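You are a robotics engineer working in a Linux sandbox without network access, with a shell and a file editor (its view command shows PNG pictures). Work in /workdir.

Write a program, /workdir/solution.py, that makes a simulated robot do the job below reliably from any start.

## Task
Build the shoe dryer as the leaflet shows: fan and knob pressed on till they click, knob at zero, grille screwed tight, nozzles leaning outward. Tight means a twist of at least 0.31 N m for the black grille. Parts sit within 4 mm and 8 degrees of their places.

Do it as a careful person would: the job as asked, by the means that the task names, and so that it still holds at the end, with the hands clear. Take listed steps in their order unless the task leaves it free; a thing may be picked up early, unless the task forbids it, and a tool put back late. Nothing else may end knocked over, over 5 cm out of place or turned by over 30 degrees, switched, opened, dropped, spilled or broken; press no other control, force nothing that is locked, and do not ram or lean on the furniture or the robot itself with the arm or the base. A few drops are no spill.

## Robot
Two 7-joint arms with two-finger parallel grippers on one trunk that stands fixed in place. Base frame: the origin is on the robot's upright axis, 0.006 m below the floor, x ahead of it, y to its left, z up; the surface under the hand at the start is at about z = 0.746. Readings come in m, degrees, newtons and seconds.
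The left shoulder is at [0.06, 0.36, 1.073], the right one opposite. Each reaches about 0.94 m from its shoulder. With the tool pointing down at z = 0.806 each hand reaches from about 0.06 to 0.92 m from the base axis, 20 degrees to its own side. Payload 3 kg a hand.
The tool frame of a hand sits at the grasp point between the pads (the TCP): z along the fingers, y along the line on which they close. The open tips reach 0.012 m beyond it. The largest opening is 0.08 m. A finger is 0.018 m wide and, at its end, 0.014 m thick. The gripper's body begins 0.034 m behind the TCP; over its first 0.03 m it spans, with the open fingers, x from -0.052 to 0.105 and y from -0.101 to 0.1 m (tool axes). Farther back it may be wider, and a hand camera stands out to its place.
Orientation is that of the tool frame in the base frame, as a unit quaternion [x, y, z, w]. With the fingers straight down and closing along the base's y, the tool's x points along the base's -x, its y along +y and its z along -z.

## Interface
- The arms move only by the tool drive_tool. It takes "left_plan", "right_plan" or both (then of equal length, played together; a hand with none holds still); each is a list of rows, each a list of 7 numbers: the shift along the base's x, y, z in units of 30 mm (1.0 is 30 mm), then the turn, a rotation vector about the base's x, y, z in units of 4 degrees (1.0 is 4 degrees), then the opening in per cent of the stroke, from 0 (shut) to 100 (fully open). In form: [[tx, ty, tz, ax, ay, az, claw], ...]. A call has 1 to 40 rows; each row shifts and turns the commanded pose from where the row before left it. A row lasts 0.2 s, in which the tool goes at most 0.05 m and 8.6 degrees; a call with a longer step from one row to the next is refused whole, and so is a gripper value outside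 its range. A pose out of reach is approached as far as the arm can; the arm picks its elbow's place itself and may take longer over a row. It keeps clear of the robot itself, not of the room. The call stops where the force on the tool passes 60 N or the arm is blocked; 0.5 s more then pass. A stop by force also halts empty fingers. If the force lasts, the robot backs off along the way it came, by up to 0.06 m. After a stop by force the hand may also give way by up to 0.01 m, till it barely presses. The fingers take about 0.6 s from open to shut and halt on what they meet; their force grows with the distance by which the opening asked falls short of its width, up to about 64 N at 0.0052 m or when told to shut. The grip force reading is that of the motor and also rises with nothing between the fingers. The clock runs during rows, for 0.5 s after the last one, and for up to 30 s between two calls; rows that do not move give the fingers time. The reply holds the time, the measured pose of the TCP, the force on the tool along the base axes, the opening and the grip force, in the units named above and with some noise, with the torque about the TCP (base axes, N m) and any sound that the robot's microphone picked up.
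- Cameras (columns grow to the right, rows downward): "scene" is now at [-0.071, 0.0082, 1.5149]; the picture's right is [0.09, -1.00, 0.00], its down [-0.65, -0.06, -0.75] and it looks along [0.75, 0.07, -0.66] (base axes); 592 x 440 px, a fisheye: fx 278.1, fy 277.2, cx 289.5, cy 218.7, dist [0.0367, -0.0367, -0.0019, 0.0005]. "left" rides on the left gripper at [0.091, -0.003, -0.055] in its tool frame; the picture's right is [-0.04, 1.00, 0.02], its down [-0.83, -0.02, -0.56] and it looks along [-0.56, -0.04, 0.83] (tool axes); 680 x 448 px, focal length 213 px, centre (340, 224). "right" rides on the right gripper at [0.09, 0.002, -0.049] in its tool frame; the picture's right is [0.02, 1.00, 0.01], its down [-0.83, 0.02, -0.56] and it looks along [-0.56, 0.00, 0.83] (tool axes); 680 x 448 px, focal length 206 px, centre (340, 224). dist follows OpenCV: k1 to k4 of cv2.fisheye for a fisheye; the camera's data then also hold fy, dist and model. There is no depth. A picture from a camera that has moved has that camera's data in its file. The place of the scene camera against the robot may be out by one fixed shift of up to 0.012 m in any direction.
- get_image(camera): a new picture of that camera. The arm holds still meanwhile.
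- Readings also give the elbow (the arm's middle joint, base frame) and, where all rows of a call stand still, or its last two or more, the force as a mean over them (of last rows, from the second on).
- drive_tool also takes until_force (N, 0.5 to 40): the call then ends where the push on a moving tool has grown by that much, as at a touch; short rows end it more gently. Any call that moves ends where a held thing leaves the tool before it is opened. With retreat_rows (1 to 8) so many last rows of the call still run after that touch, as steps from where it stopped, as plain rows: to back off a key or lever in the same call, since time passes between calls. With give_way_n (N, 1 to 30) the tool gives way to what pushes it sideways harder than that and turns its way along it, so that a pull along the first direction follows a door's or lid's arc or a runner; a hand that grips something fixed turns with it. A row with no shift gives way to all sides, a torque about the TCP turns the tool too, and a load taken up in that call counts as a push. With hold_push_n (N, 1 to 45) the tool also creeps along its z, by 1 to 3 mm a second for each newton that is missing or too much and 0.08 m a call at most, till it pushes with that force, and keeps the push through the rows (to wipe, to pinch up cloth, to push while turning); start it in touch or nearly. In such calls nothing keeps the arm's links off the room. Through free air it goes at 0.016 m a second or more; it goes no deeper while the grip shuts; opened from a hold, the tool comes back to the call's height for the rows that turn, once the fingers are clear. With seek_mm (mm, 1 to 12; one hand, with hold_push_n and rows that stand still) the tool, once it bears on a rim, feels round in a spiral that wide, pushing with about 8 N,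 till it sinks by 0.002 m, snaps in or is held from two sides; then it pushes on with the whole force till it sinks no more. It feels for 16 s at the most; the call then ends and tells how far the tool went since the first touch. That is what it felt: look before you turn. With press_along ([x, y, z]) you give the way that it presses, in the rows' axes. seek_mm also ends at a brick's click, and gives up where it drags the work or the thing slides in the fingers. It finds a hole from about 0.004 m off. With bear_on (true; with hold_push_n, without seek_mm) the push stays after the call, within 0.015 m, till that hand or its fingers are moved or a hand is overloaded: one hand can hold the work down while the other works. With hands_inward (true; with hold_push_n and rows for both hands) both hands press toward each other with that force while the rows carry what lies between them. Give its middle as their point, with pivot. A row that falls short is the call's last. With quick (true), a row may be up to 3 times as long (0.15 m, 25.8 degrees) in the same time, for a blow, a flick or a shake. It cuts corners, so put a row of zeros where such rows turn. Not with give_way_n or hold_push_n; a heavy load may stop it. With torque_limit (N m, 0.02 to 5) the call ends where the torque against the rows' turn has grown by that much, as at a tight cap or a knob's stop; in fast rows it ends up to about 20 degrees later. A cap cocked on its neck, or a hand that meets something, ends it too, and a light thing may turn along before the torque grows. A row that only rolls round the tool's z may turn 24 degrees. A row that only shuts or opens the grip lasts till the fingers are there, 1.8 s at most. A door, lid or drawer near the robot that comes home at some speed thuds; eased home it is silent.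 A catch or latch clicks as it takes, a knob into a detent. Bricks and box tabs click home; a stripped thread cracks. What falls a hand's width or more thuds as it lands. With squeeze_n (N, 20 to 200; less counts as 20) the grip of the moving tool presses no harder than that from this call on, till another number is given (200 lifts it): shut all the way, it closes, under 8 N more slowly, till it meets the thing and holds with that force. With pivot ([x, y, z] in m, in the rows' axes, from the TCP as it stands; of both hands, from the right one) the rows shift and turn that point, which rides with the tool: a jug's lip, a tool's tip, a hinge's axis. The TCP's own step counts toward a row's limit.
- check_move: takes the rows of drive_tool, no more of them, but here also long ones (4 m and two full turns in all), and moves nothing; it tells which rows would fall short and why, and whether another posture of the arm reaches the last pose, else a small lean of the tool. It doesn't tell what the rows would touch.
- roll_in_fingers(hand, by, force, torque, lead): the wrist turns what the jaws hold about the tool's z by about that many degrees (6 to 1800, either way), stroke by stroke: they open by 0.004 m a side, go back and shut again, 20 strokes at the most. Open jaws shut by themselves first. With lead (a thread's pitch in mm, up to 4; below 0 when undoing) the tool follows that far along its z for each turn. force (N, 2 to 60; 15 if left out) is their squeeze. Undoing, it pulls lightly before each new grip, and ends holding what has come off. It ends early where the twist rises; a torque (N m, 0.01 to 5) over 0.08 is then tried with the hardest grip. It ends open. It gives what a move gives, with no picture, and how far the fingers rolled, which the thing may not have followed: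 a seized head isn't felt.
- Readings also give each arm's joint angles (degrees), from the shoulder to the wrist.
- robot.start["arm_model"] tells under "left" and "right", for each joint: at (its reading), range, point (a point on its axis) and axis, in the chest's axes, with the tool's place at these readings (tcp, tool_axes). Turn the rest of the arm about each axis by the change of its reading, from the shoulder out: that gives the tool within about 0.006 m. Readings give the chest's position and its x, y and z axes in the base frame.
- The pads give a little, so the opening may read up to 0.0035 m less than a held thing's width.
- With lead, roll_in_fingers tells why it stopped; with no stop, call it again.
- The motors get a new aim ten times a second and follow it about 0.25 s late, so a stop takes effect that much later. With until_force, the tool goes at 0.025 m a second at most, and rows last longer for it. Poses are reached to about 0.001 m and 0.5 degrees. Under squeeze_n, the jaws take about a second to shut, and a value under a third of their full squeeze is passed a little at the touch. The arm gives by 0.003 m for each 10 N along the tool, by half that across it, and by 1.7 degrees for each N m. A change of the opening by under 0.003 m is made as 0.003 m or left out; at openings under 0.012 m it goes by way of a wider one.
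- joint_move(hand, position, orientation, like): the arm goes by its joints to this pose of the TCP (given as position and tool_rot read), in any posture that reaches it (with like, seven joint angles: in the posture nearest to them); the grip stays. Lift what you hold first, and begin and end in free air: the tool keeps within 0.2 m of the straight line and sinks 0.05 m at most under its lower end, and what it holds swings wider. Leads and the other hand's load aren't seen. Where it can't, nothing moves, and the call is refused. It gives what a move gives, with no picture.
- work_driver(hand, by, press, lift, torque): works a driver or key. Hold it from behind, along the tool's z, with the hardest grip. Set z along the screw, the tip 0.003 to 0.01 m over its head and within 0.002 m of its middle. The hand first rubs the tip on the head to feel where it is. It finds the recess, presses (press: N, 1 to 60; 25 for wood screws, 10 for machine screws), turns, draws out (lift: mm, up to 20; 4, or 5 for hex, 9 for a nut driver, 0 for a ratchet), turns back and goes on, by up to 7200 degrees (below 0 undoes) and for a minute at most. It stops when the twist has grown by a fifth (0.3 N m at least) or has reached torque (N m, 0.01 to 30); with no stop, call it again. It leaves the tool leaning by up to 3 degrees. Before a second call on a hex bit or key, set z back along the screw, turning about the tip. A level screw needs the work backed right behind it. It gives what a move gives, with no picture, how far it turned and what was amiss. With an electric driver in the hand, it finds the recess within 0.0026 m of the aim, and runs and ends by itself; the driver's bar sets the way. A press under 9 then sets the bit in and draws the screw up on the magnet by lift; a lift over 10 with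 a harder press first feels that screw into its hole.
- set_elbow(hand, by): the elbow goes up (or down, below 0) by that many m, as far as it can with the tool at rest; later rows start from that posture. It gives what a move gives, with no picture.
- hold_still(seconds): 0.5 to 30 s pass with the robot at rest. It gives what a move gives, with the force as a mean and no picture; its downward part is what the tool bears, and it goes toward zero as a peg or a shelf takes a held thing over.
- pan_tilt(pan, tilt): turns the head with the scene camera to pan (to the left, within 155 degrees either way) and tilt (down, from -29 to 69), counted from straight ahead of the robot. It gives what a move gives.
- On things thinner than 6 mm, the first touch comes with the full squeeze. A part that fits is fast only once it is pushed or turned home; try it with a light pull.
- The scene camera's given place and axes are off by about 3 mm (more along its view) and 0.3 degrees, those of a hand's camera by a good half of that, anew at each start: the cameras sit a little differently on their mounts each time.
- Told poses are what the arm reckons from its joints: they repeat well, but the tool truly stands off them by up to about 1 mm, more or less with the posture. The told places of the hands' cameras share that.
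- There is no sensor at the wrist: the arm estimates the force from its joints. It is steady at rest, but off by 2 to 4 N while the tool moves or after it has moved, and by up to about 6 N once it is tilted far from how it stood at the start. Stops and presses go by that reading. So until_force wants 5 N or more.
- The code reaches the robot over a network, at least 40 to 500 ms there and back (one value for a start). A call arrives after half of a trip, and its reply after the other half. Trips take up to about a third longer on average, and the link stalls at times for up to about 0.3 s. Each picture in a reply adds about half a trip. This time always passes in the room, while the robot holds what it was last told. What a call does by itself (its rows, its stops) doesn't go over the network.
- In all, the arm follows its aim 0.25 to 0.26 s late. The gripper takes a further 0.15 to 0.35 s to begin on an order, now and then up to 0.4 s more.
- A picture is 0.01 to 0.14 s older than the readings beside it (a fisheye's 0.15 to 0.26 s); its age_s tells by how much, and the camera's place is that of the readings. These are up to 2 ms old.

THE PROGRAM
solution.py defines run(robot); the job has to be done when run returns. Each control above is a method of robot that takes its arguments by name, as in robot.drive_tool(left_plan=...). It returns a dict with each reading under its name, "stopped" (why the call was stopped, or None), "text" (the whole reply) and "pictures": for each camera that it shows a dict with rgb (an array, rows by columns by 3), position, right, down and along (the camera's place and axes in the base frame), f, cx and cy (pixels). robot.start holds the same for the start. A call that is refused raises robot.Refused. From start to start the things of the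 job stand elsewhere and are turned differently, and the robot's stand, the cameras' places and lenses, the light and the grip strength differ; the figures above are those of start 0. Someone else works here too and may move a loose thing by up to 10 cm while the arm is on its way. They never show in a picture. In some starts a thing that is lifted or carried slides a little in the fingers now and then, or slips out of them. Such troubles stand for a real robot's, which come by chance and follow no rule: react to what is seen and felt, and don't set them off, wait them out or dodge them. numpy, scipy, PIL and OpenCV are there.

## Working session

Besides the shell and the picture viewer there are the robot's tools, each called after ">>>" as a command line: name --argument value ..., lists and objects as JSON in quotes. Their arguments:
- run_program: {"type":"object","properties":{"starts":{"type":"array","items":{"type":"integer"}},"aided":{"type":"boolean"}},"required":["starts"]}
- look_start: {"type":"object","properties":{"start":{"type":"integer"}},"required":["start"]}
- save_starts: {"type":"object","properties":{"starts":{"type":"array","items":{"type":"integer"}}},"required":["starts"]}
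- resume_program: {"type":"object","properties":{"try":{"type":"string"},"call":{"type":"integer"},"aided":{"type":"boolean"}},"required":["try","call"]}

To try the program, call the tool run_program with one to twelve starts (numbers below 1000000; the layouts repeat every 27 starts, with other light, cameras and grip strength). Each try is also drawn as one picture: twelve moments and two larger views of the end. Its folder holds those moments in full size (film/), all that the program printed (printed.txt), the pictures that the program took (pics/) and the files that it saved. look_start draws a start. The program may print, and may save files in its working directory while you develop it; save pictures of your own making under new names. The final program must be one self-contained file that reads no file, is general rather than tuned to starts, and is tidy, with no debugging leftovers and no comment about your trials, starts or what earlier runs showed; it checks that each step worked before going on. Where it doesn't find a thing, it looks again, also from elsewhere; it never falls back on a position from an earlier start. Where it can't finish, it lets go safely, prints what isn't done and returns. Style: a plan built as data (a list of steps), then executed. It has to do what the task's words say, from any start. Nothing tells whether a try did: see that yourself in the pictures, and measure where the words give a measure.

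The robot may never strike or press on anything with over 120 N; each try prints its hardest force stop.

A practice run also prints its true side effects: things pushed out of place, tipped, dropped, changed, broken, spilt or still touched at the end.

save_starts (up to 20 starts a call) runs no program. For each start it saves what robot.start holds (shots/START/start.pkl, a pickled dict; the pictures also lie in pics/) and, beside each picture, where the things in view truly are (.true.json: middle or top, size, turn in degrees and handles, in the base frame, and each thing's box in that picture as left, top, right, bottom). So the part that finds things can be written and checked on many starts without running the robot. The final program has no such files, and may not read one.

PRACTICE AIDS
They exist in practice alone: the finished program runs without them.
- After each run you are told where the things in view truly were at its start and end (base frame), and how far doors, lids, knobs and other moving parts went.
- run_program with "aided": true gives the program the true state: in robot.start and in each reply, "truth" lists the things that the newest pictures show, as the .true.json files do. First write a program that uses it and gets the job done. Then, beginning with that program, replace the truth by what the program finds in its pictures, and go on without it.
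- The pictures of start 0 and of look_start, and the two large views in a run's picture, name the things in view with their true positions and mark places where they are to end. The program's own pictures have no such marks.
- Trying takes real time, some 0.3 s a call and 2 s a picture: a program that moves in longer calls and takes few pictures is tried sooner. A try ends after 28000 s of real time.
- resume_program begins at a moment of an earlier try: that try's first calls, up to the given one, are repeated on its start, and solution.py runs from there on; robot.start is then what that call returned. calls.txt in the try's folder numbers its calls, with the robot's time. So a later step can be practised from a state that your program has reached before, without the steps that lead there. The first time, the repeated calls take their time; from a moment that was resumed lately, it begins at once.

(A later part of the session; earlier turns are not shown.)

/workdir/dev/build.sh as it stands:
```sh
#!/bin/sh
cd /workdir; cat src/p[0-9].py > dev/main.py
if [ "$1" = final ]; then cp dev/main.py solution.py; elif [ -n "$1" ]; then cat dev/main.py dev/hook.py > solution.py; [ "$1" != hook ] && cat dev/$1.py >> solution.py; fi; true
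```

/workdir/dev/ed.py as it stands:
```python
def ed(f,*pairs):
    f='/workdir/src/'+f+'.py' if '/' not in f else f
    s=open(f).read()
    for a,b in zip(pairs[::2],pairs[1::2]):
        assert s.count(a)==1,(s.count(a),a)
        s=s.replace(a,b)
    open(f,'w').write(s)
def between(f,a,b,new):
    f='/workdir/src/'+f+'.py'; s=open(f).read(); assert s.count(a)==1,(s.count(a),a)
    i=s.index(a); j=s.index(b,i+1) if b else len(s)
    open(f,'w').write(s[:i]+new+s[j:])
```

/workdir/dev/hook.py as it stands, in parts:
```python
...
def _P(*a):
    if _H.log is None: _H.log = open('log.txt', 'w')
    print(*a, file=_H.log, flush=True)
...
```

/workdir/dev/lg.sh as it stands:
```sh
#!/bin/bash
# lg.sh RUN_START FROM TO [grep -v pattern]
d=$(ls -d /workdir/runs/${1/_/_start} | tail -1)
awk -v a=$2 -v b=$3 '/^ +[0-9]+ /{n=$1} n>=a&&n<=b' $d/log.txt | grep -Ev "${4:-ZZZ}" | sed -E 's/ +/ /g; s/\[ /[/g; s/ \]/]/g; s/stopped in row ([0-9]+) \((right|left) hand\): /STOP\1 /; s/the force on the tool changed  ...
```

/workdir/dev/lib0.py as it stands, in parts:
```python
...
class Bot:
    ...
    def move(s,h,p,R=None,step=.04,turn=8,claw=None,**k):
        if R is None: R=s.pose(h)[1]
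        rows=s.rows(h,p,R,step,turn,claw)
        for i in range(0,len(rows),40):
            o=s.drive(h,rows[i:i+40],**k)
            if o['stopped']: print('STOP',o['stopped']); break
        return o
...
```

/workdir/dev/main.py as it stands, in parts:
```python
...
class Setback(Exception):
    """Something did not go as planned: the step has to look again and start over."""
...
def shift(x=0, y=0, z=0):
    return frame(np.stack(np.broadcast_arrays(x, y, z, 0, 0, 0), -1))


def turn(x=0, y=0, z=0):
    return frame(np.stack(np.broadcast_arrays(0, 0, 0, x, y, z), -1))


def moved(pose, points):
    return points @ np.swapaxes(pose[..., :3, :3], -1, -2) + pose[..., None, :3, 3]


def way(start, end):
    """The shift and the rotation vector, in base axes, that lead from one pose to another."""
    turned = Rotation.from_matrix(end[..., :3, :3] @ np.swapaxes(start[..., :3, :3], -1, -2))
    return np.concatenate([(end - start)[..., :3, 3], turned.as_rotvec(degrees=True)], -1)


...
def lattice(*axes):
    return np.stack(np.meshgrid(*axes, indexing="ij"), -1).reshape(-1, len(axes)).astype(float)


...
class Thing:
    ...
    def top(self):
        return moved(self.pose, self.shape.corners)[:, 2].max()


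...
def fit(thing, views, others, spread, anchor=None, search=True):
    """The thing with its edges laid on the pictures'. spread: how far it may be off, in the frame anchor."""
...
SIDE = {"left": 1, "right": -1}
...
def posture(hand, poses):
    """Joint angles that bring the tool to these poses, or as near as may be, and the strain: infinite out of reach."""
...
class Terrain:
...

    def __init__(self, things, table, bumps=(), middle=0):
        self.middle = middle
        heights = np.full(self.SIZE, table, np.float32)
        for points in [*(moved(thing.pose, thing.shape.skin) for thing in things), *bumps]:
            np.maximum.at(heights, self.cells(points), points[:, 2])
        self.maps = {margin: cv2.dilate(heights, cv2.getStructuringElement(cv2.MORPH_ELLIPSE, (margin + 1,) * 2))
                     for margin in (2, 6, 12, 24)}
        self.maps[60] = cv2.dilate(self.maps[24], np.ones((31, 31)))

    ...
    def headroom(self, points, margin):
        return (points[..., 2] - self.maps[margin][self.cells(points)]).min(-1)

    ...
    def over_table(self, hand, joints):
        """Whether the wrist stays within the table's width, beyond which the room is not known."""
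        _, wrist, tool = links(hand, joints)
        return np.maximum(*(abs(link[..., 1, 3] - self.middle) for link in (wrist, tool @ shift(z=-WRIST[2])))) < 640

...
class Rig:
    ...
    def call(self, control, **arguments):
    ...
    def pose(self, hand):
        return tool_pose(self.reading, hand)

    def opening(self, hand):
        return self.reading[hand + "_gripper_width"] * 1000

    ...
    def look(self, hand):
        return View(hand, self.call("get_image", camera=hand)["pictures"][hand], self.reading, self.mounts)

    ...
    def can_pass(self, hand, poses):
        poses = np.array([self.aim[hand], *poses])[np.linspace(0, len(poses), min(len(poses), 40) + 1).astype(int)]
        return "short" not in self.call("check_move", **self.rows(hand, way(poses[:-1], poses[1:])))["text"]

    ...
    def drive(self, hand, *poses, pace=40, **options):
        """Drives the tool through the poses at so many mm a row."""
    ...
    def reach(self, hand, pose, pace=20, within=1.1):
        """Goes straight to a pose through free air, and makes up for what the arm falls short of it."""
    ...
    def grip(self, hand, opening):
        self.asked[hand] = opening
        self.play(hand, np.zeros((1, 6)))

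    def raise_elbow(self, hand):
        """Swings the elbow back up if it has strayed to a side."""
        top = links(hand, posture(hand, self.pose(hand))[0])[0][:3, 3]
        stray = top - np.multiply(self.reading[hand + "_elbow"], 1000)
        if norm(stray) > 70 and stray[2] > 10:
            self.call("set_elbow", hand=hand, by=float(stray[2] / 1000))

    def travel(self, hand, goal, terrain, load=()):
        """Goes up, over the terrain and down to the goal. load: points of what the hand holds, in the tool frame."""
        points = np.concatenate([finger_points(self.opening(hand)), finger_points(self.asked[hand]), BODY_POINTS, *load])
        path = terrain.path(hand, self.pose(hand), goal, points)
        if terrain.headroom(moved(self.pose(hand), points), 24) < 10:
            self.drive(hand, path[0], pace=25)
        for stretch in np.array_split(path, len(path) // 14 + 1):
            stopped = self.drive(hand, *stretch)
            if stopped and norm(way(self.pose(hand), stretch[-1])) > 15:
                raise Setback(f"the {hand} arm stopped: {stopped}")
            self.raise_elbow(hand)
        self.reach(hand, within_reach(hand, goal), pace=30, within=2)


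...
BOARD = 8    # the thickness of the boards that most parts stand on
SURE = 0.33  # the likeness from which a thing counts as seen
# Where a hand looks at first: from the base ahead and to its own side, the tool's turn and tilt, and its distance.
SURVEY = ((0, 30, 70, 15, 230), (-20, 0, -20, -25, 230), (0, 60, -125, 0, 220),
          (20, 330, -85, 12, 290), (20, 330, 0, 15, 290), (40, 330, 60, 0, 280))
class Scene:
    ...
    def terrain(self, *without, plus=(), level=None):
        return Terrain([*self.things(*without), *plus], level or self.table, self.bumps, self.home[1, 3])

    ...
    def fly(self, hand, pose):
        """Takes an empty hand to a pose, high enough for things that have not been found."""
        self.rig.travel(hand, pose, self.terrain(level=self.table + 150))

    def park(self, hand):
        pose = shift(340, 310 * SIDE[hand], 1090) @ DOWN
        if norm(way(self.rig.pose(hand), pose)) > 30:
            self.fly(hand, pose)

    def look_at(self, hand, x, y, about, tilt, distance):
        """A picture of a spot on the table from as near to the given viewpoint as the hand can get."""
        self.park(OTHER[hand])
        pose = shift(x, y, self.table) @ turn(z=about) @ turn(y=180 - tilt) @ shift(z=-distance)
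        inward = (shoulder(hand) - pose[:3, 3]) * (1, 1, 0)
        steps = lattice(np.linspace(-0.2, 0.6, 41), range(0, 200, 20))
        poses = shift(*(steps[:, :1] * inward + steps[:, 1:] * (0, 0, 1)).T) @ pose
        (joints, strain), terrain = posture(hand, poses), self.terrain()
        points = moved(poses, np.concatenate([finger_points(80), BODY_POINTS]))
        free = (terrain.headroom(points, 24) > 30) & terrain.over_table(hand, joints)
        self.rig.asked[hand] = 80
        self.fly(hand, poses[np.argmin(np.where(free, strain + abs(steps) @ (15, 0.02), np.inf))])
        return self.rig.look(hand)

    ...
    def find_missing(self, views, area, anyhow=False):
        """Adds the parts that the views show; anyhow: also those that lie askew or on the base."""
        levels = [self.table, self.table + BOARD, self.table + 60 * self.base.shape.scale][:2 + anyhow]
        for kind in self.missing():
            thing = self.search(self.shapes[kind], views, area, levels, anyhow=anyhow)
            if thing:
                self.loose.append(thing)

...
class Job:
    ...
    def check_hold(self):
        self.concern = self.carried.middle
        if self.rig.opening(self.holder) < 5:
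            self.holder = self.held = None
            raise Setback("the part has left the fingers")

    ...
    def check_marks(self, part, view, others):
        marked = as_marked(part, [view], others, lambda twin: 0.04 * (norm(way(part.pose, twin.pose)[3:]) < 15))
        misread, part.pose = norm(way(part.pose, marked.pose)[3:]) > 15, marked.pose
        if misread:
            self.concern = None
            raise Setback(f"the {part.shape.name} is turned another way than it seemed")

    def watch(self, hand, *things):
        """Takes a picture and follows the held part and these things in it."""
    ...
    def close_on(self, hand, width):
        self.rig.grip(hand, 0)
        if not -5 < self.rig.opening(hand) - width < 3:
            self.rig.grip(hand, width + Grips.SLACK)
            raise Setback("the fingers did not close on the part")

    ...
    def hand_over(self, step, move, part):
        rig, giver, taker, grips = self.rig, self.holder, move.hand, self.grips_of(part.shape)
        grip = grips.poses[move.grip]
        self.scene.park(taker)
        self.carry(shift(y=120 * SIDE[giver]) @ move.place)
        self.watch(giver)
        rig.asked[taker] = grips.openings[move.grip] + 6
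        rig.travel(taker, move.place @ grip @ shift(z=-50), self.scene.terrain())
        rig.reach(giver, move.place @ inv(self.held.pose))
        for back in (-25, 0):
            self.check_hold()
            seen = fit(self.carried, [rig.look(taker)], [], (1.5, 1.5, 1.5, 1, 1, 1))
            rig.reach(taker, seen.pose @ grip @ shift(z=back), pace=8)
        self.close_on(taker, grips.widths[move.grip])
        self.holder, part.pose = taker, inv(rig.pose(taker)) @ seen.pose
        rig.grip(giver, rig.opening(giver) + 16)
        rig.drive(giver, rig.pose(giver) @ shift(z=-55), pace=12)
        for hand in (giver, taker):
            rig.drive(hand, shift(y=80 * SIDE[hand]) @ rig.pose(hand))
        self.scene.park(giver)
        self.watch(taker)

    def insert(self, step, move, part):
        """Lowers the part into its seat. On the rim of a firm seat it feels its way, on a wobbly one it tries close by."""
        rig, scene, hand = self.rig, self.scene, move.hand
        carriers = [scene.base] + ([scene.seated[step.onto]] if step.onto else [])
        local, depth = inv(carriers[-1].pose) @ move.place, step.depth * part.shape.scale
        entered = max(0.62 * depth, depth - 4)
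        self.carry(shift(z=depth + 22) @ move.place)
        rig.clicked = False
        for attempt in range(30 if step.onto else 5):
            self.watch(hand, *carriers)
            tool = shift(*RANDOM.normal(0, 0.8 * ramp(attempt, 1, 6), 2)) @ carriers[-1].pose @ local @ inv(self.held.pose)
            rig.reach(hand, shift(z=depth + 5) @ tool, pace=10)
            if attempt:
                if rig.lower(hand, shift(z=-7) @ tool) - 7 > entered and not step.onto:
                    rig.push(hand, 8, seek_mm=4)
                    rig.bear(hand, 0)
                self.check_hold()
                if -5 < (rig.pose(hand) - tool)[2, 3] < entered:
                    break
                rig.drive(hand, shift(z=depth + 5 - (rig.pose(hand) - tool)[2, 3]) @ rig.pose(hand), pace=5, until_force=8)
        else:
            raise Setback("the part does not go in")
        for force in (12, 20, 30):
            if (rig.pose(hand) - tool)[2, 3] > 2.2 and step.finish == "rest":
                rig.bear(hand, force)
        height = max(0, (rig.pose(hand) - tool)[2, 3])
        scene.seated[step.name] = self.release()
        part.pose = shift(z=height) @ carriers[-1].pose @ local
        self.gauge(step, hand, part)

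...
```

```bash
cd /workdir/dev && cat > /tmp/e.py <<'E'
from ed import *
ed('p4','''        misread, part.pose = norm(way(part.pose, marked.pose)[3:]) > 15, marked.pose
        if misread:
            self.concern = None
''','''        if norm(way(part.pose, marked.pose)[3:]) > 15:
            part.pose, self.concern = marked.pose, None
''',
'''"short" not in self''','''"fall short" not in self''',
'''            stopped = self.drive(hand, *stretch)
            if stopped and norm(way(self.pose(hand), stretch[-1])) > 15:
                raise Setback(f"the {hand} arm stopped: {stopped}")
            self.raise_elbow(hand)
''','''            stopped = self.drive(hand, *stretch)
            self.raise_elbow(hand)
            if stopped and norm(way(self.pose(hand), stretch[-1])) > 15:
                raise Setback(f"the {hand} arm stopped: {stopped}")
''',
'''    def travel(self, hand, goal''','''    def straighten(self, hand, pose):
        """Goes by the joints to a pose close by, with the elbow right on top."""
        self.call("joint_move", hand=hand, position=(pose[:3, 3] / 1000).tolist(),
                  orientation=Rotation.from_matrix(pose[:3, :3]).as_quat().tolist(),
                  like=np.insert(posture(hand, pose)[0], 2, 0).tolist())
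        self.aim[hand] = self.pose(hand)

    def travel(self, hand, goal''',
'''            self.fly(hand, pose)

    def look_at''','''            self.fly(hand, pose @ turn(z=posture(hand, self.rig.pose(hand))[0][5] - posture(hand, pose)[0][5]))
            self.rig.straighten(hand, pose)

    def look_at''',
'''self.bumps, self.home[1, 3])''','''self.bumps, self.home)''',
'''        free = (terrain.headroom(points, 24) > 30) & terrain.over_table(hand, joints)
''','''        free = (terrain.headroom(points, 24) > 30) & terrain.over_table(hand, joints) & (poses[:, 0, 3] > 340)
''',
'''steps = lattice(np.linspace(-0.2, 0.6, 41)''','''steps = lattice(np.linspace(-0.6, 0.6, 61)''',
'''            if thing:
                self.loose.append(thing)''','''            if thing and (abs(moved(inv(self.home), thing.middle)[0, :2]) < WORKSPACE).all():
                self.loose.append(thing)''',
'''SURE = 0.33  # the likeness from which a thing counts as seen
''','''SURE = 0.33  # the likeness from which a thing counts as seen
WORKSPACE = (380, 650)  # how far from the base a part may lie: ahead or back, and to a side
''')
ed('p3','''bumps=(), middle=0):
        self.middle = middle
''','''bumps=(), home=np.eye(4)):
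        self.across = inv(home)[1]
''','''abs(link[..., 1, 3] - self.middle)''','''abs(link[..., 3] @ self.across)''')
between('p4','''        rig.travel(taker, move.place @ grip''','''    def insert''','''        rig.travel(taker, move.place @ grip @ shift(z=-50), self.scene.terrain())
        try:
            rig.reach(giver, move.place @ inv(self.held.pose))
            for back in (-25, 0):
                self.check_hold()
                seen = fit(self.carried, [rig.look(taker)], [], (1.5, 1.5, 1.5, 1, 1, 1))
                rig.reach(taker, seen.pose @ grip @ shift(z=back), pace=8)
            self.close_on(taker, grips.widths[move.grip])
            self.holder, part.pose = taker, inv(rig.pose(taker)) @ seen.pose
            rig.grip(giver, rig.opening(giver) + 16)
        finally:
            free = giver if self.holder == taker else taker
            rig.drive(free, rig.pose(free) @ shift(z=-55), pace=12)
            for hand in (giver, taker):
                rig.drive(hand, shift(y=80 * SIDE[hand]) @ rig.pose(hand))
            self.scene.park(free)
        self.watch(taker)

''')
E
python3 - < /tmp/e.py; W=175 ./lg.sh 021_19 640 760 "img|short [0-9]|follow base" | grep -vE "travel/drive [0-9]+ .*E[0-9]+$|insert/(reach|drive)" | head -70
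```

```text
 640 t823 R approach/reach/drive 1 [-9.7 0.6 -17.3] -> [799.8 -166.1 837.6] F [0.9 2.1 1.4] Tz 0.01 w45.5 E154
 641 t825 R approach/lower/drive 7 [-0.1 -0.1 -34.9] until_force=6 -> [800. -166.1 801.9] F [-0.3 2.8 -0.9] Tz 0.22 w45.5 E144
 short -0.3
 follow short duct 0.5 [0.3 -0.1 0. -0. 0. 0.5] err [0.7 0.5 -0.2] yaw -0 tilt 0.1/0 
 643 t826 R take_hold/reach/drive 1 [0.2 -0.1 0.1] -> [800.1 -166.5 801.6] F [-0.2 3.1 0.3] Tz 0.11 w45.5 E145
 644 t828 R take_hold/close_on/grip 1 [0. 0. 0.] -> [800.1 -166.6 802.8] F [1.2 2.2 2.3] Tz 0.11 w35.6 E145
 held short duct 0.45 0.45 [-0.1 0.2 -0.1 0. 0. 0.1] err [0.6 0.7 -0.2] yaw -0 tilt 0.1/0
 646 t829 R pick/drive 3 [0.2 -0.1 16.5] -> [800.3 -166.8 818.8] F [0. 2.5 -1.8] Tz 0.06 w35.3 E146
 647 t831 R pick/unpeg/drive 5 [-2.3 2.7 -9.] until_force=12 -> [798.5 -163.4 810.1] F [1.1 1. 1.] Tz 0.13 w35.3 E146
 648 t833 R unpeg/lower/drive 2 [-0.2 -0.1 -7.1] until_force=10 -> [798.3 -163.3 802.8] F [-0.1 1.3 -0.1] Tz 0.11 w35.3 E145
 649 t834 L pick/unpeg/grip 1 [0. 0. 0.] -> [340.2 309.5 1090.3] F [-0.1 1.8 1.2] Tz -0.02 w0.0 E51
 650 t837 L pick/unpeg/drive 20 [294.6 -506.3 -313.6] -> [652.7 -29.9 990.9] F [-0.1 0.9 1.6] Tz -0.1 w0.0 E47 left hand out of reach, approached as far as the arm can: row 14
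 651 t838 L unpeg/lower/drive 40 [-12. -111.1 -162.9] until_force=6 -> [652.8 -29.9 990.] F [-0.1 0.9 1.4] Tz -0.05 w0.0 E47 left hand out of reach, approached as far as the a
 652 t839 L unpeg/lower/drive 20 [-6. -55.5 -81.5] until_force=6 -> [652.8 -29.9 990.1] F [-0.1 0.9 1.4] Tz -0.05 w0.0 E47 left hand out of reach, approached as far as the arm
 653 t839 L pick/unpeg/bear 1 [0. 0. -5.] -> [652.8 -29.9 990.1] F [-0.1 0.9 1.5] Tz -0.04 w0.0 E47 left hand out of reach, approached as far as the arm can: row 1 (row 1: the
 654 t840 L pick/unpeg/bear 1 [0. 0. -5.] -> [652.8 -29.9 990.1] F [-0.1 0.9 1.5] Tz -0.03 w0.0 E47 left hand out of reach, approached as far as the arm can: row 1 (row 1: the
 655 t841 L pick/unpeg/bear 1 [0. 0. -5.] -> [652.8 -29.9 990.1] F [-0.1 0.9 1.4] Tz -0.03 w0.0 E47 left hand out of reach, approached as far as the arm can: row 1 (row 1: the
 656 t842 L pick/unpeg/bear 1 [0. 0. -5.] -> [652.8 -29.9 990.1] F [-0.1 0.9 1.4] Tz -0.04 w0.0 E47 left hand out of reach, approached as far as the arm can: row 1 (row 1: the
 657 t842 L pick/unpeg/bear 1 [0. 0. -5.] -> [652.8 -29.9 990.1] F [-0.1 0.9 1.6] Tz -0.05 w0.0 E47 left hand out of reach, approached as far as the arm can: row 1 (row 1: the
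 658 t843 L pick/unpeg/bear 1 [0. 0. -5.] -> [652.8 -29.9 990.1] F [-0.1 1. 1.4] Tz -0.04 w0.0 E47 left hand out of reach, approached as far as the arm can: row 1 (row 1: the 
 659 t846 R pick/unpeg/drive 7 [-0.1 -0.2 18.] -> [798.2 -164.1 808.1] F [-0.6 1.2 -1.] Tz 0.23 w35.3 E156
 660 t846 L pick/unpeg/drive 40 [-249.8 306.2 124.4] -> [652.8 -30. 990.1] F [0. 1. 1.5] Tz -0.05 w0.0 E47 left hand out of reach, approached as far as the arm can: row 1 (row
 661 t847 L pick/unpeg/drive 3 [-62.8 33.2 -20.] -> [590.5 3.9 969.5] F [3. 1.8 0.6] Tz -0.04 w0.0 E41
 662 t849 R pick/unpeg/drive 7 [1.9 -2.5 1.7] until_force=12 -> [800. -165.9 810.] F [0.7 2.3 -0.2] Tz 0.18 w35.3 E145
 663 t851 R unpeg/lower/drive 2 [0. -0.2 -7.] until_force=10 -> [800. -166.6 802.7] F [1.9 3. -0.1] Tz 0.11 w35.3 E144
 short -0.1
 664 t852 L pick/unpeg/grip 1 [0. 0. 0.] -> [590.4 3.4 969.8] F [3.2 1.4 1.2] Tz -0.08 w0.0 E41
 665 t853 L pick/unpeg/drive 8 [59.6 -184.9 -193.4] -> [632.9 -75.8 917.5] F [0.6 2.2 1.5] Tz -0.05 w0.0 E53 left hand out of reach, approached as far as the arm can: row 4 (r
 666 t854 L unpeg/lower/drive 40 [16.4 -103.2 -166.8] until_force=6 -> [633.5 -80.5 909.5] F [-1.5 1.5 1.5] Tz 0.05 w0.0 E53 left hand out of reach, approached as far as the a
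 667 t855 L unpeg/lower/drive 1 [0.4 -2.6 -4.2] until_force=6 -> [633.5 -80.4 909.6] F [-1.6 1.5 1.5] Tz 0.06 w0.0 E53 left hand out of reach, approached as far as the arm can
 668 t856 L pick/unpeg/bear 1 [-0.2 -0.1 -5.] -> [633.7 -80.6 905.1] F [-1.4 0.4 1.4] Tz 0.05 w0.0 E53
 669 t856 L pick/unpeg/bear 1 [-0.2 -0.1 -5.] -> [632.7 -80.7 899.8] F [-2.4 0.8 -0.3] Tz 0.04 w0.0 E53
 670 t857 L pick/unpeg/bear 1 [-0.2 -0.1 -5.] -> [632.8 -80.9 894.7] F [-1.1 1.1 0.] Tz 0.06 w0.0 E53
 671 t858 L pick/unpeg/bear 1 [-0.1 -0.1 -5.] -> [632.4 -81.3 890.] F [-1. 2.4 1.4] Tz 0.0 w0.0 E57
 672 t859 L pick/unpeg/bear 1 [-0.1 0. -5.] -> [632.5 -81.2 885.] F [-1.8 2.2 1.8] Tz 0.04 w0.0 E57
 673 t859 L pick/unpeg/bear 1 [-0.2 0. -5.] -> [632.3 -81. 879.7] F [-1.7 1.8 2.] Tz 0.06 w0.0 E57
 674 t861 R pick/unpeg/drive 7 [0. 0. 18.] -> [800.1 -166.4 820.7] F [1.9 0.3 -0.8] Tz -0.03 w35.3 E145
 675 t862 L pick/unpeg/drive 18 [-41.9 84.5 90.] -> [638.1 -114.9 845.] F [-0.1 1.9 1.1] Tz -0.01 w0.0 E54 left hand out of reach, approached as far as the arm can: row 3 (row
 676 t863 R pick/unpeg/drive 1 [0. -0. 0.] -> [800.2 -166.4 820.5] F [2.1 1.1 -0.4] Tz 0.02 w35.3 E145
 held short duct 0.42 0.45 [0. -0. -0. 0. 0. 0.1] err [0.7 0.9 -0.4] yaw -0 tilt 0.1/0
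 678 t864 R carry/travel/drive 8 [-79.1 127.6 171.6] -> [800.2 -166.4 820.5] F [2.1 1. -0.5] Tz 0.02 w35.3 E145 right hand out of reach, approached as far as the arm can: row 
 679 t865 R carry/travel/raise_elbow set_e 1 [0 0 0] hand=right by=0.08545576054662933 -> [800.2 -166.4 820.5] F [2.1 1. -0.2] Tz 0.02 w35.3 E145 right hand out of reach, appr
 680 t866 R carry/travel/drive 11 [-186.9 225.6 76.] -> [800.2 -166.4 820.5] F [1.9 1. -0.3] Tz 0.02 w35.3 E145 right hand out of reach, approached as far as the arm can: row 
 681 t867 R carry/travel/raise_elbow set_e 1 [0 0 0] hand=right by=0.08545576054662933 -> [800.2 -166.4 820.6] F [2. 1.1 -0.2] Tz 0.02 w35.3 E145 right hand out of reach, appr
 682 t868 R travel/reach/drive 11 [-186.9 225.6 72.9] -> [800.2 -166.4 820.6] F [2.2 1.2 -0.4] Tz 0.03 w35.3 E145 right hand out of reach, approached as far as the arm can: ro
 683 t868 R travel/reach/drive 11 [-186.9 225.6 72.8] -> [800.2 -166.4 820.5] F [2.1 1.2 -0.3] Tz 0.03 w35.3 E145 right hand out of reach, approached as far as the arm can: ro
 684 t869 R travel/reach/drive 11 [-186.9 225.6 72.9] -> [800.2 -166.4 820.5] F [1.9 1.1 -0.4] Tz 0.02 w35.3 E145 right hand out of reach, approached as far as the arm can: ro
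 held short duct 0.42 0.44 [0. -0. -0. 0. 0. 0.1] err [0.7 0.8 -0.4] yaw -0 tilt 0.2/0
 held short duct 0.44 0.45 [0.1 -0. 0. 0. 0. 0.1] err [0.7 0.8 -0.4] yaw -0 tilt 0.2/0
 693 t875 R insert/lower/drive 40 [-127.5 153. 15.9] until_force=6 -> [800.2 -166.4 820.5] F [2. 1.1 -0.4] Tz 0.03 w35.3 E145 right hand out of reach, approached as far as the
 694 t876 R insert/lower/drive 19 [-60.6 72.7 7.5] until_force=6 -> [800.2 -166.3 820.6] F [1.9 1.1 -0.3] Tz 0.03 w35.3 E145 right hand out of reach, approached as far as the 
 short -23.3
 held short duct 0.44 0.44 [0.1 0.1 0.1 -0. 0. 0.1] err [0.4 0.7 -0.1] yaw -1 tilt 0.1/0
 700 t882 R insert/lower/drive 40 [-126.5 151.4 -23.3] until_force=6 -> [789.7 -153.8 876.5] F [0.8 1. -0.3] Tz -0.01 w35.3 E158 right hand out of reach, approached as far as 
 701 t883 R insert/lower/drive 16 [-50.6 60.6 -9.3] until_force=6 -> [789.7 -153.8 876.5] F [0.6 1. -0.2] Tz -0.01 w35.3 E158 right hand out of reach, approached as far as the
 702 t896 R insert/push 3 [0. 0. 0.] hold_push_n=7.8 seek_mm=4 -> [790.1 -153.9 858.3] F [-0.1 1. -1.4] Tz 0.11 w35.3 E179 right hand out of reach, approached as far as the ar
 703 t896 R insert/bear 1 [-0.1 -0. -3.4] -> [790.1 -153.9 858.3] F [-0.2 1. -1.4] Tz 0.1 w35.3 E179 right hand out of reach, approached as far as the arm can: row 1 (row 1: t
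 704 t897 R insert/bear 1 [-0.1 -0. -3.4] -> [790.1 -153.9 858.3] F [-0.1 1.1 -1.4] Tz 0.11 w35.3 E179 right hand out of reach, approached as far as the arm can: row 1 (row 1:
 705 t898 R insert/bear 1 [-0.1 0. -3.4] -> [790.1 -153.9 858.3] F [-0.2 0.8 -1.3] Tz 0.11 w35.3 E179 right hand out of reach, approached as far as the arm can: row 1 (row 1: 
 706 t899 R insert/bear 1 [-0.1 -0. -3.4] -> [790.1 -153.9 858.4] F [-0.1 1.1 -1.3] Tz 0.11 w35.3 E179 right hand out of reach, approached as far as the arm can: row 1 (row 1:
 707 t899 R insert/bear 1 [-0.1 0. -3.4] -> [790.1 -153.9 858.3] F [-0.2 1. -1.4] Tz 0.11 w35.3 E179 right hand out of reach, approached as far as the arm can: row 1 (row 1: t
 708 t900 R insert/bear 1 [-0.1 -0. -3.4] -> [790.1 -153.9 858.3] F [-0.1 1. -1.3] Tz 0.11 w35.3 E179 right hand out of reach, approached as far as the arm can: row 1 (row 1: 
 709 t901 R insert/bear 1 [-0.1 -0. -5.] -> [790.1 -153.9 858.3] F [-0.1 1.1 -1.4] Tz 0.11 w35.3 E179 right hand out of reach, approached as far as the arm can: row 1 (row 1: 
 710 t902 R insert/bear 1 [-0.1 0. -5.] -> [790.1 -153.9 858.3] F [-0.2 1. -1.2] Tz 0.11 w35.3 E179 right hand out of reach, approached as far as the arm can: row 1 (row 1: th
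 711 t902 R insert/bear 1 [-0.1 -0. -5.] -> [790.1 -153.9 858.4] F [0.1 1. -1.6] Tz 0.11 w35.3 E179 right hand out of reach, approached as far as the arm can: row 1 (row 1: th
 712 t903 R insert/bear 1 [-0.1 -0. -5.] -> [790.1 -153.9 858.3] F [0. 1. -1.2] Tz 0.11 w35.3 E179 right hand out of reach, approached as far as the arm can: row 1 (row 1: the
 713 t904 R insert/bear 1 [-0.1 -0. -5.] -> [790.1 -153.9 858.4] F [-0.2 1. -1.3] Tz 0.11 w35.3 E179 right hand out of reach, approached as far as the arm can: row 1 (row 1: t
 714 t905 R insert/bear 1 [-0.1 -0. -5.] -> [790.1 -153.9 858.3] F [0. 0.9 -1.4] Tz 0.11 w35.3 E179 right hand out of reach, approached as far as the arm can: row 1 (row 1: th
 715 t906 R insert/bear 1 [-0.1 -0. -5.] -> [790.1 -153.9 858.3] F [-0.3 1. -1.2] Tz 0.12 w35.3 E179 right hand out of reach, approached as far as the arm can: row 1 (row 1: t
 716 t906 R insert/bear 1 [-0.1 -0. -5.] -> [790.1 -153.9 858.4] F [0. 0.9 -1.4] Tz 0.11 w35.3 E179 right hand out of reach, approached as far as the arm can: row 1 (row 1: th
```

```bash
cd /workdir/dev && cat >> hook.py <<'E'
_gf = ground_follows
def ground_follows(*a):
    r = _gf(*a)
    if r: _P('      GROUND FOLLOWS')
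    return r
E
./build.sh hook && python3 -m pyflakes main.py
```

```text
python3.13: No module named pyflakes
```

>>> run_program --starts '[10,2,4,23,25,14]' --aided true

```text
start 10: the program ran to its end; ended at 1035 s after 749 calls; force stops 0; side effects: none; picture: runs/023_start10/film.png
truly, at the start (base frame, m): shoe dryer base middle [0.702, 0.073, 0.784], turned -89.0 degrees; short black duct middle [0.739, -0.191, 0.791], turned 92.0 degrees; teal nozzle middle [0.809, 0.446, 0.802], turned -3.0 degrees; short black duct middle [0.772, -0.256, 0.791], turned -69.0 degrees; teal nozzle middle [0.694, 0.418, 0.802], turned -155.0 degrees; long white duct middle [0.83, -0.211, 0.819], turned 77.0 degrees; teal nozzle middle [0.804, 0.28, 0.802], turned -91.0 degrees; long white duct middle [0.744, -0.121, 0.811], turned -133.0 degrees; teal nozzle middle [0.727, 0.282, 0.802], turned -91.0 degrees; yellow charcoal cartridge middle [0.756, -0.325, 0.777], turned -20.0 degrees; yellow charcoal cartridge middle [0.609, -0.31, 0.777], turned -88.0 degrees; blue filter middle [0.533, 0.426, 0.761], turned -146.0 degrees; white fan wheel middle [0.633, -0.208, 0.766], turned -88.0 degrees; black grille middle [0.596, 0.295, 0.77], turned 152.0 degrees; orange timer knob middle [0.606, 0.387, 0.762], turned -24.0 degrees; nozzle board middle [0.681, 0.339, 0.756], turned -91.0 degrees
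truly, at the end (base frame, m): shoe dryer base middle [0.697, 0.078, 0.784], turned -92.0 degrees; short black duct middle [0.63, 0.161, 0.839], turned 88.0 degrees; teal nozzle middle [0.764, -0.016, 0.96], turned -92.0 degrees; short black duct middle [0.624, 0.002, 0.839], turned -92.0 degrees; teal nozzle middle [0.77, 0.167, 0.96], turned 89.0 degrees; long white duct middle [0.764, -0.004, 0.867], turned 88.0 degrees; teal nozzle middle [0.805, 0.28, 0.802], turned -90.0 degrees; long white duct middle [0.77, 0.155, 0.867], turned -91.0 degrees; teal nozzle middle [0.727, 0.281, 0.809], turned -90.0 degrees; yellow charcoal cartridge middle [0.694, -0.001, 0.794], turned 137.0 degrees; yellow charcoal cartridge middle [0.701, 0.157, 0.794], turned -176.0 degrees; blue filter middle [0.698, 0.078, 0.809], turned 164.0 degrees; black grille middle [0.697, 0.078, 0.818], turned -180.0 degrees; orange timer knob middle [0.621, 0.081, 0.81], turned -90.0 degrees
[542] first low nozzle: the part does not come off its peg
[574] first low nozzle: the part does not come off its peg
[609] first low nozzle: the part does not come off its peg
[641] first low nozzle: the part does not come off its peg
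[675] first low nozzle: the part does not come off its peg
[709] first low nozzle: the part does not come off its peg
[741] first low nozzle: the part does not come off its peg
[749] Not done: first low nozzle, second low nozzle
[749] time 1035.2 cpu 84

start 2: the program ran to its end; ended at 996 s after 663 calls; force stops 0; side effects: none; picture: runs/023_start2/film.png
truly, at the start (base frame, m): shoe dryer base middle [0.743, 0.02, 0.781], turned -101.0 degrees; short black duct middle [0.825, -0.32, 0.787], turned 129.0 degrees; teal nozzle middle [0.953, 0.311, 0.798], turned 67.0 degrees; short black duct middle [0.717, -0.293, 0.787], turned -156.0 degrees; teal nozzle middle [0.883, 0.368, 0.798], turned 163.0 degrees; long white duct middle [0.818, -0.206, 0.815], turned 110.0 degrees; teal nozzle middle [0.909, 0.209, 0.798], turned -113.0 degrees; long white duct middle [0.775, -0.376, 0.815], turned -160.0 degrees; teal nozzle middle [0.84, 0.239, 0.798], turned -114.0 degrees; yellow charcoal cartridge middle [0.778, -0.308, 0.773], turned -41.0 degrees; yellow charcoal cartridge middle [0.597, -0.319, 0.773], turned -102.0 degrees; blue filter middle [0.76, 0.408, 0.757], turned 70.0 degrees; white fan wheel middle [0.646, -0.225, 0.763], turned -102.0 degrees; black grille middle [0.658, 0.233, 0.764], turned -139.0 degrees; orange timer knob middle [0.798, 0.281, 0.758], turned 140.0 degrees; duct board middle [0.711, -0.277, 0.752], turned -102.0 degrees
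truly, at the end (base frame, m): shoe dryer base middle [0.702, 0.025, 0.781], turned -103.0 degrees; short black duct middle [0.652, 0.119, 0.835], turned 78.0 degrees; teal nozzle middle [0.955, 0.311, 0.799], turned 66.0 degrees; short black duct middle [0.616, -0.038, 0.835], turned -103.0 degrees; teal nozzle middle [0.792, 0.098, 0.957], turned 76.0 degrees; long white duct middle [0.753, -0.069, 0.863], turned -103.0 degrees; teal nozzle middle [0.91, 0.208, 0.799], turned -114.0 degrees; long white duct middle [0.789, 0.086, 0.863], turned -104.0 degrees; teal nozzle middle [0.75, -0.081, 0.957], turned -103.0 degrees; yellow charcoal cartridge middle [0.685, -0.053, 0.79], turned 3.0 degrees; yellow charcoal cartridge middle [0.72, 0.102, 0.79], turned -126.0 degrees; blue filter middle [0.702, 0.024, 0.805], turned 25.0 degrees; black grille middle [0.702, 0.025, 0.814], turned 109.0 degrees; orange timer knob middle [0.627, 0.042, 0.806], turned -106.0 degrees
[422] first long duct: the fingers met something on the way down
[613] first low nozzle: the fingers met something on the way down
[621] first low nozzle: no hand can bring the part to its seat
[628] first low nozzle: no hand can bring the part to its seat
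[635] first low nozzle: no hand can bring the part to its seat
[642] first low nozzle: no hand can bring the part to its seat
[649] first low nozzle: no hand can bring the part to its seat
[656] first low nozzle: no hand can bring the part to its seat
[663] Not done: first low nozzle, second low nozzle
[663] time 996.1 cpu 90

start 4: the program ran to its end; ended at 904 s after 629 calls; force stops 0; side effects: none; picture: runs/023_start4/film.png
truly, at the start (base frame, m): shoe dryer base middle [0.749, -0.088, 0.773], turned -104.0 degrees; short black duct middle [0.824, -0.321, 0.78], turned 104.0 degrees; teal nozzle middle [0.935, 0.241, 0.791], turned 82.0 degrees; short black duct middle [0.695, -0.412, 0.78], turned -105.0 degrees; teal nozzle middle [0.862, 0.251, 0.791], turned 82.0 degrees; long white duct middle [0.768, -0.391, 0.808], turned 6.0 degrees; teal nozzle middle [0.921, 0.133, 0.791], turned -98.0 degrees; long white duct middle [0.768, -0.287, 0.808], turned -55.0 degrees; teal nozzle middle [0.798, 0.154, 0.791], turned 124.0 degrees; yellow charcoal cartridge middle [0.644, -0.491, 0.746], turned 161.0 degrees; yellow charcoal cartridge middle [0.559, -0.381, 0.765], turned -109.0 degrees; blue filter middle [0.722, 0.333, 0.749], turned -60.0 degrees; white fan wheel middle [0.62, -0.29, 0.754], turned -109.0 degrees; black grille middle [0.662, 0.117, 0.755], turned 56.0 degrees; orange timer knob middle [0.804, 0.221, 0.75], turned -94.0 degrees; nozzle board middle [0.811, 0.203, 0.744], turned -98.0 degrees
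truly, at the end (base frame, m): shoe dryer base middle [0.706, -0.079, 0.773], turned -105.0 degrees; short black duct middle [0.824, -0.321, 0.78], turned 104.0 degrees; teal nozzle middle [0.935, 0.242, 0.791], turned 82.0 degrees; short black duct middle [0.695, -0.412, 0.78], turned -105.0 degrees; teal nozzle middle [0.87, 0.308, 0.76], turned 83.0 degrees; long white duct middle [0.756, -0.177, 0.858], turned 75.0 degrees; teal nozzle middle [0.913, 0.07, 0.76], turned -98.0 degrees; long white duct middle [0.798, -0.018, 0.858], turned 75.0 degrees; teal nozzle middle [0.753, -0.189, 0.956], turned -104.0 degrees; yellow charcoal cartridge middle [0.686, -0.158, 0.783], turned 167.0 degrees; yellow charcoal cartridge middle [0.727, 0.001, 0.783], turned -57.0 degrees; blue filter middle [0.706, -0.079, 0.798], turned -93.0 degrees; black grille middle [0.706, -0.079, 0.808], turned 90.0 degrees; orange timer knob middle [0.629, -0.059, 0.799], turned -104.0 degrees
[464] first long duct: the fingers met something on the way down
[569] second high nozzle: the fingers did not close on the part
[585] second high nozzle: the nozzle is not where it was
[593] second high nozzle: no hand can bring the part to its seat
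[600] second high nozzle: no hand can bring the part to its seat
[607] second high nozzle: no hand can bring the part to its seat
[614] second high nozzle: no hand can bring the part to its seat
[621] second high nozzle: no hand can bring the part to its seat
[629] Not done: second high nozzle, first short duct, second short duct, first low nozzle, second low nozzle
[629] time 904.1 cpu 95

start 23: the program ran to its end; ended at 94 s after 71 calls; force stops 0; side effects: none; picture: runs/023_start23/film.png
truly, at the start (base frame, m): shoe dryer base middle [0.659, 0.297, 0.79], turned -80.0 degrees; short black duct middle [0.709, 0.101, 0.796], turned -86.0 degrees; teal nozzle middle [0.749, 0.654, 0.807], turned 99.0 degrees; short black duct middle [0.729, -0.013, 0.796], turned 108.0 degrees; teal nozzle middle [0.618, 0.697, 0.807], turned -105.0 degrees; long white duct middle [0.859, -0.165, 0.768], turned 177.0 degrees; teal nozzle middle [0.769, 0.506, 0.807], turned 91.0 degrees; long white duct middle [0.799, -0.167, 0.768], turned -168.0 degrees; teal nozzle middle [0.693, 0.533, 0.807], turned -83.0 degrees; yellow charcoal cartridge middle [0.817, -0.109, 0.762], turned -177.0 degrees; yellow charcoal cartridge middle [0.625, -0.064, 0.782], turned -80.0 degrees; blue filter middle [0.46, 0.675, 0.761], turned -116.0 degrees; white fan wheel middle [0.635, 0.048, 0.77], turned -80.0 degrees; black grille middle [0.489, 0.494, 0.771], turned -6.0 degrees; orange timer knob middle [0.648, 0.582, 0.765], turned -179.0 degrees; nozzle board middle [0.644, 0.584, 0.758], turned -83.0 degrees
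truly, at the end (base frame, m): shoe dryer base middle [0.659, 0.297, 0.79], turned -80.0 degrees; short black duct middle [0.709, 0.101, 0.796], turned -86.0 degrees; teal nozzle middle [0.749, 0.654, 0.807], turned 99.0 degrees; short black duct middle [0.729, -0.013, 0.796], turned 108.0 degrees; teal nozzle middle [0.618, 0.697, 0.807], turned -105.0 degrees; long white duct middle [0.859, -0.165, 0.768], turned 177.0 degrees; teal nozzle middle [0.769, 0.506, 0.807], turned 91.0 degrees; long white duct middle [0.799, -0.167, 0.768], turned -168.0 degrees; teal nozzle middle [0.693, 0.533, 0.807], turned -83.0 degrees; yellow charcoal cartridge middle [0.817, -0.109, 0.762], turned -177.0 degrees; yellow charcoal cartridge middle [0.625, -0.064, 0.782], turned -80.0 degrees; blue filter middle [0.46, 0.675, 0.761], turned -116.0 degrees; white fan wheel middle [0.635, 0.048, 0.77], turned -80.0 degrees; black grille middle [0.489, 0.494, 0.771], turned -6.0 degrees; orange timer knob middle [0.648, 0.582, 0.765], turned -179.0 degrees
[43] fan: the right arm stopped: out of reach
[46] fan: the left arm stopped: out of reach
[49] fan: the left arm stopped: out of reach
[52] fan: the left arm stopped: out of reach
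[55] fan: the left arm stopped: out of reach
[58] fan: the left arm stopped: out of reach
[61] fan: the left arm stopped: out of reach
[71] Not done: fan, filter, grille, knob, first cartridge, second cartridge, first long duct, second long duct, first high nozzle, second high nozzle, first short duct, second short duct, first low nozzle, second low nozzle
[71] time 94.3 cpu 3

start 25: the program ran to its end; ended at 111 s after 76 calls; force stops 0; side effects: none; picture: runs/023_start25/film.png
truly, at the start (base frame, m): shoe dryer base middle [0.646, 0.284, 0.77], turned -81.0 degrees; short black duct middle [0.779, 0.012, 0.777], turned -50.0 degrees; teal nozzle middle [0.711, 0.676, 0.789], turned 111.0 degrees; short black duct middle [0.794, 0.106, 0.777], turned 137.0 degrees; teal nozzle middle [0.644, 0.651, 0.789], turned 111.0 degrees; long white duct middle [0.851, -0.05, 0.805], turned -173.0 degrees; teal nozzle middle [0.752, 0.568, 0.789], turned -69.0 degrees; long white duct middle [0.832, -0.186, 0.744], turned -179.0 degrees; teal nozzle middle [0.684, 0.542, 0.789], turned -69.0 degrees; yellow charcoal cartridge middle [0.856, 0.06, 0.755], turned 69.0 degrees; yellow charcoal cartridge middle [0.612, -0.091, 0.762], turned -80.0 degrees; blue filter middle [0.473, 0.607, 0.747], turned -110.0 degrees; white fan wheel middle [0.622, 0.017, 0.752], turned -80.0 degrees; black grille middle [0.42, 0.489, 0.747], turned -80.0 degrees; orange timer knob middle [0.579, 0.622, 0.748], turned 63.0 degrees; duct board middle [0.704, -0.008, 0.741], turned -80.0 degrees
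truly, at the end (base frame, m): shoe dryer base middle [0.646, 0.284, 0.77], turned -81.0 degrees; short black duct middle [0.779, 0.012, 0.777], turned -50.0 degrees; teal nozzle middle [0.711, 0.676, 0.789], turned 111.0 degrees; short black duct middle [0.794, 0.106, 0.777], turned 137.0 degrees; teal nozzle middle [0.644, 0.651, 0.789], turned 111.0 degrees; long white duct middle [0.851, -0.05, 0.805], turned -173.0 degrees; teal nozzle middle [0.752, 0.568, 0.789], turned -69.0 degrees; long white duct middle [0.832, -0.186, 0.744], turned -179.0 degrees; teal nozzle middle [0.684, 0.542, 0.789], turned -69.0 degrees; yellow charcoal cartridge middle [0.856, 0.06, 0.755], turned 69.0 degrees; yellow charcoal cartridge middle [0.612, -0.091, 0.762], turned -80.0 degrees; blue filter middle [0.473, 0.607, 0.747], turned -110.0 degrees; white fan wheel middle [0.622, 0.017, 0.752], turned -80.0 degrees; black grille middle [0.42, 0.489, 0.747], turned -80.0 degrees; orange timer knob middle [0.579, 0.622, 0.748], turned 63.0 degrees
[48] fan: the right arm stopped: out of reach
[51] fan: the left arm stopped: out of reach
[54] fan: the left arm stopped: out of reach
[57] fan: the left arm stopped: out of reach
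[60] fan: the left arm stopped: out of reach
[63] fan: the left arm stopped: out of reach
[66] fan: the left arm stopped: out of reach
[76] Not done: fan, filter, grille, knob, first cartridge, second cartridge, first long duct, second long duct, first high nozzle, second high nozzle, first short duct, second short duct, first low nozzle, second low nozzle
[76] time 111.2 cpu 4

start 14: the program ran to its end; ended at 1149 s after 848 calls; force stops 0; side effects: none; picture: runs/023_start14/film.png
truly, at the start (base frame, m): shoe dryer base middle [0.66, 0.11, 0.785], turned -82.0 degrees; short black duct middle [0.732, -0.152, 0.792], turned 59.0 degrees; teal nozzle middle [0.736, 0.621, 0.762], turned 147.0 degrees; short black duct middle [0.706, -0.067, 0.792], turned -21.0 degrees; teal nozzle middle [0.623, 0.483, 0.804], turned 50.0 degrees; long white duct middle [0.759, -0.235, 0.821], turned -101.0 degrees; teal nozzle middle [0.727, 0.332, 0.804], turned -93.0 degrees; long white duct middle [0.839, -0.1, 0.821], turned -96.0 degrees; teal nozzle middle [0.631, 0.322, 0.804], turned 12.0 degrees; yellow charcoal cartridge middle [0.802, -0.222, 0.778], turned 124.0 degrees; yellow charcoal cartridge middle [0.604, -0.234, 0.778], turned -83.0 degrees; blue filter middle [0.497, 0.474, 0.761], turned 167.0 degrees; white fan wheel middle [0.619, -0.124, 0.766], turned -83.0 degrees; black grille middle [0.524, 0.33, 0.77], turned -30.0 degrees; orange timer knob middle [0.585, 0.415, 0.762], turned 157.0 degrees; duct board middle [0.701, -0.153, 0.755], turned -83.0 degrees
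truly, at the end (base frame, m): shoe dryer base middle [0.66, 0.11, 0.785], turned -82.0 degrees; short black duct middle [0.576, 0.183, 0.843], turned -82.0 degrees; teal nozzle middle [0.574, 0.196, 0.912], turned 98.0 degrees; short black duct middle [0.598, 0.017, 0.843], turned -82.0 degrees; teal nozzle middle [0.746, 0.025, 0.97], turned -81.0 degrees; long white duct middle [0.722, 0.203, 0.872], turned -82.0 degrees; teal nozzle middle [0.6, 0.004, 0.912], turned -82.0 degrees; long white duct middle [0.744, 0.038, 0.872], turned -82.0 degrees; teal nozzle middle [0.72, 0.215, 0.97], turned 98.0 degrees; yellow charcoal cartridge middle [0.672, 0.027, 0.795], turned 117.0 degrees; yellow charcoal cartridge middle [0.65, 0.194, 0.795], turned -177.0 degrees; blue filter middle [0.661, 0.111, 0.811], turned 133.0 degrees; black grille middle [0.66, 0.11, 0.82], turned -12.0 degrees; orange timer knob middle [0.58, 0.099, 0.812], turned -83.0 degrees
[489] first short duct: the part has left the fingers
[698] second low nozzle: the part does not go in
[733] first short duct: the short duct is not where it was
[848] The shoe dryer is built.
[848] time 1148.5 cpu 91
```

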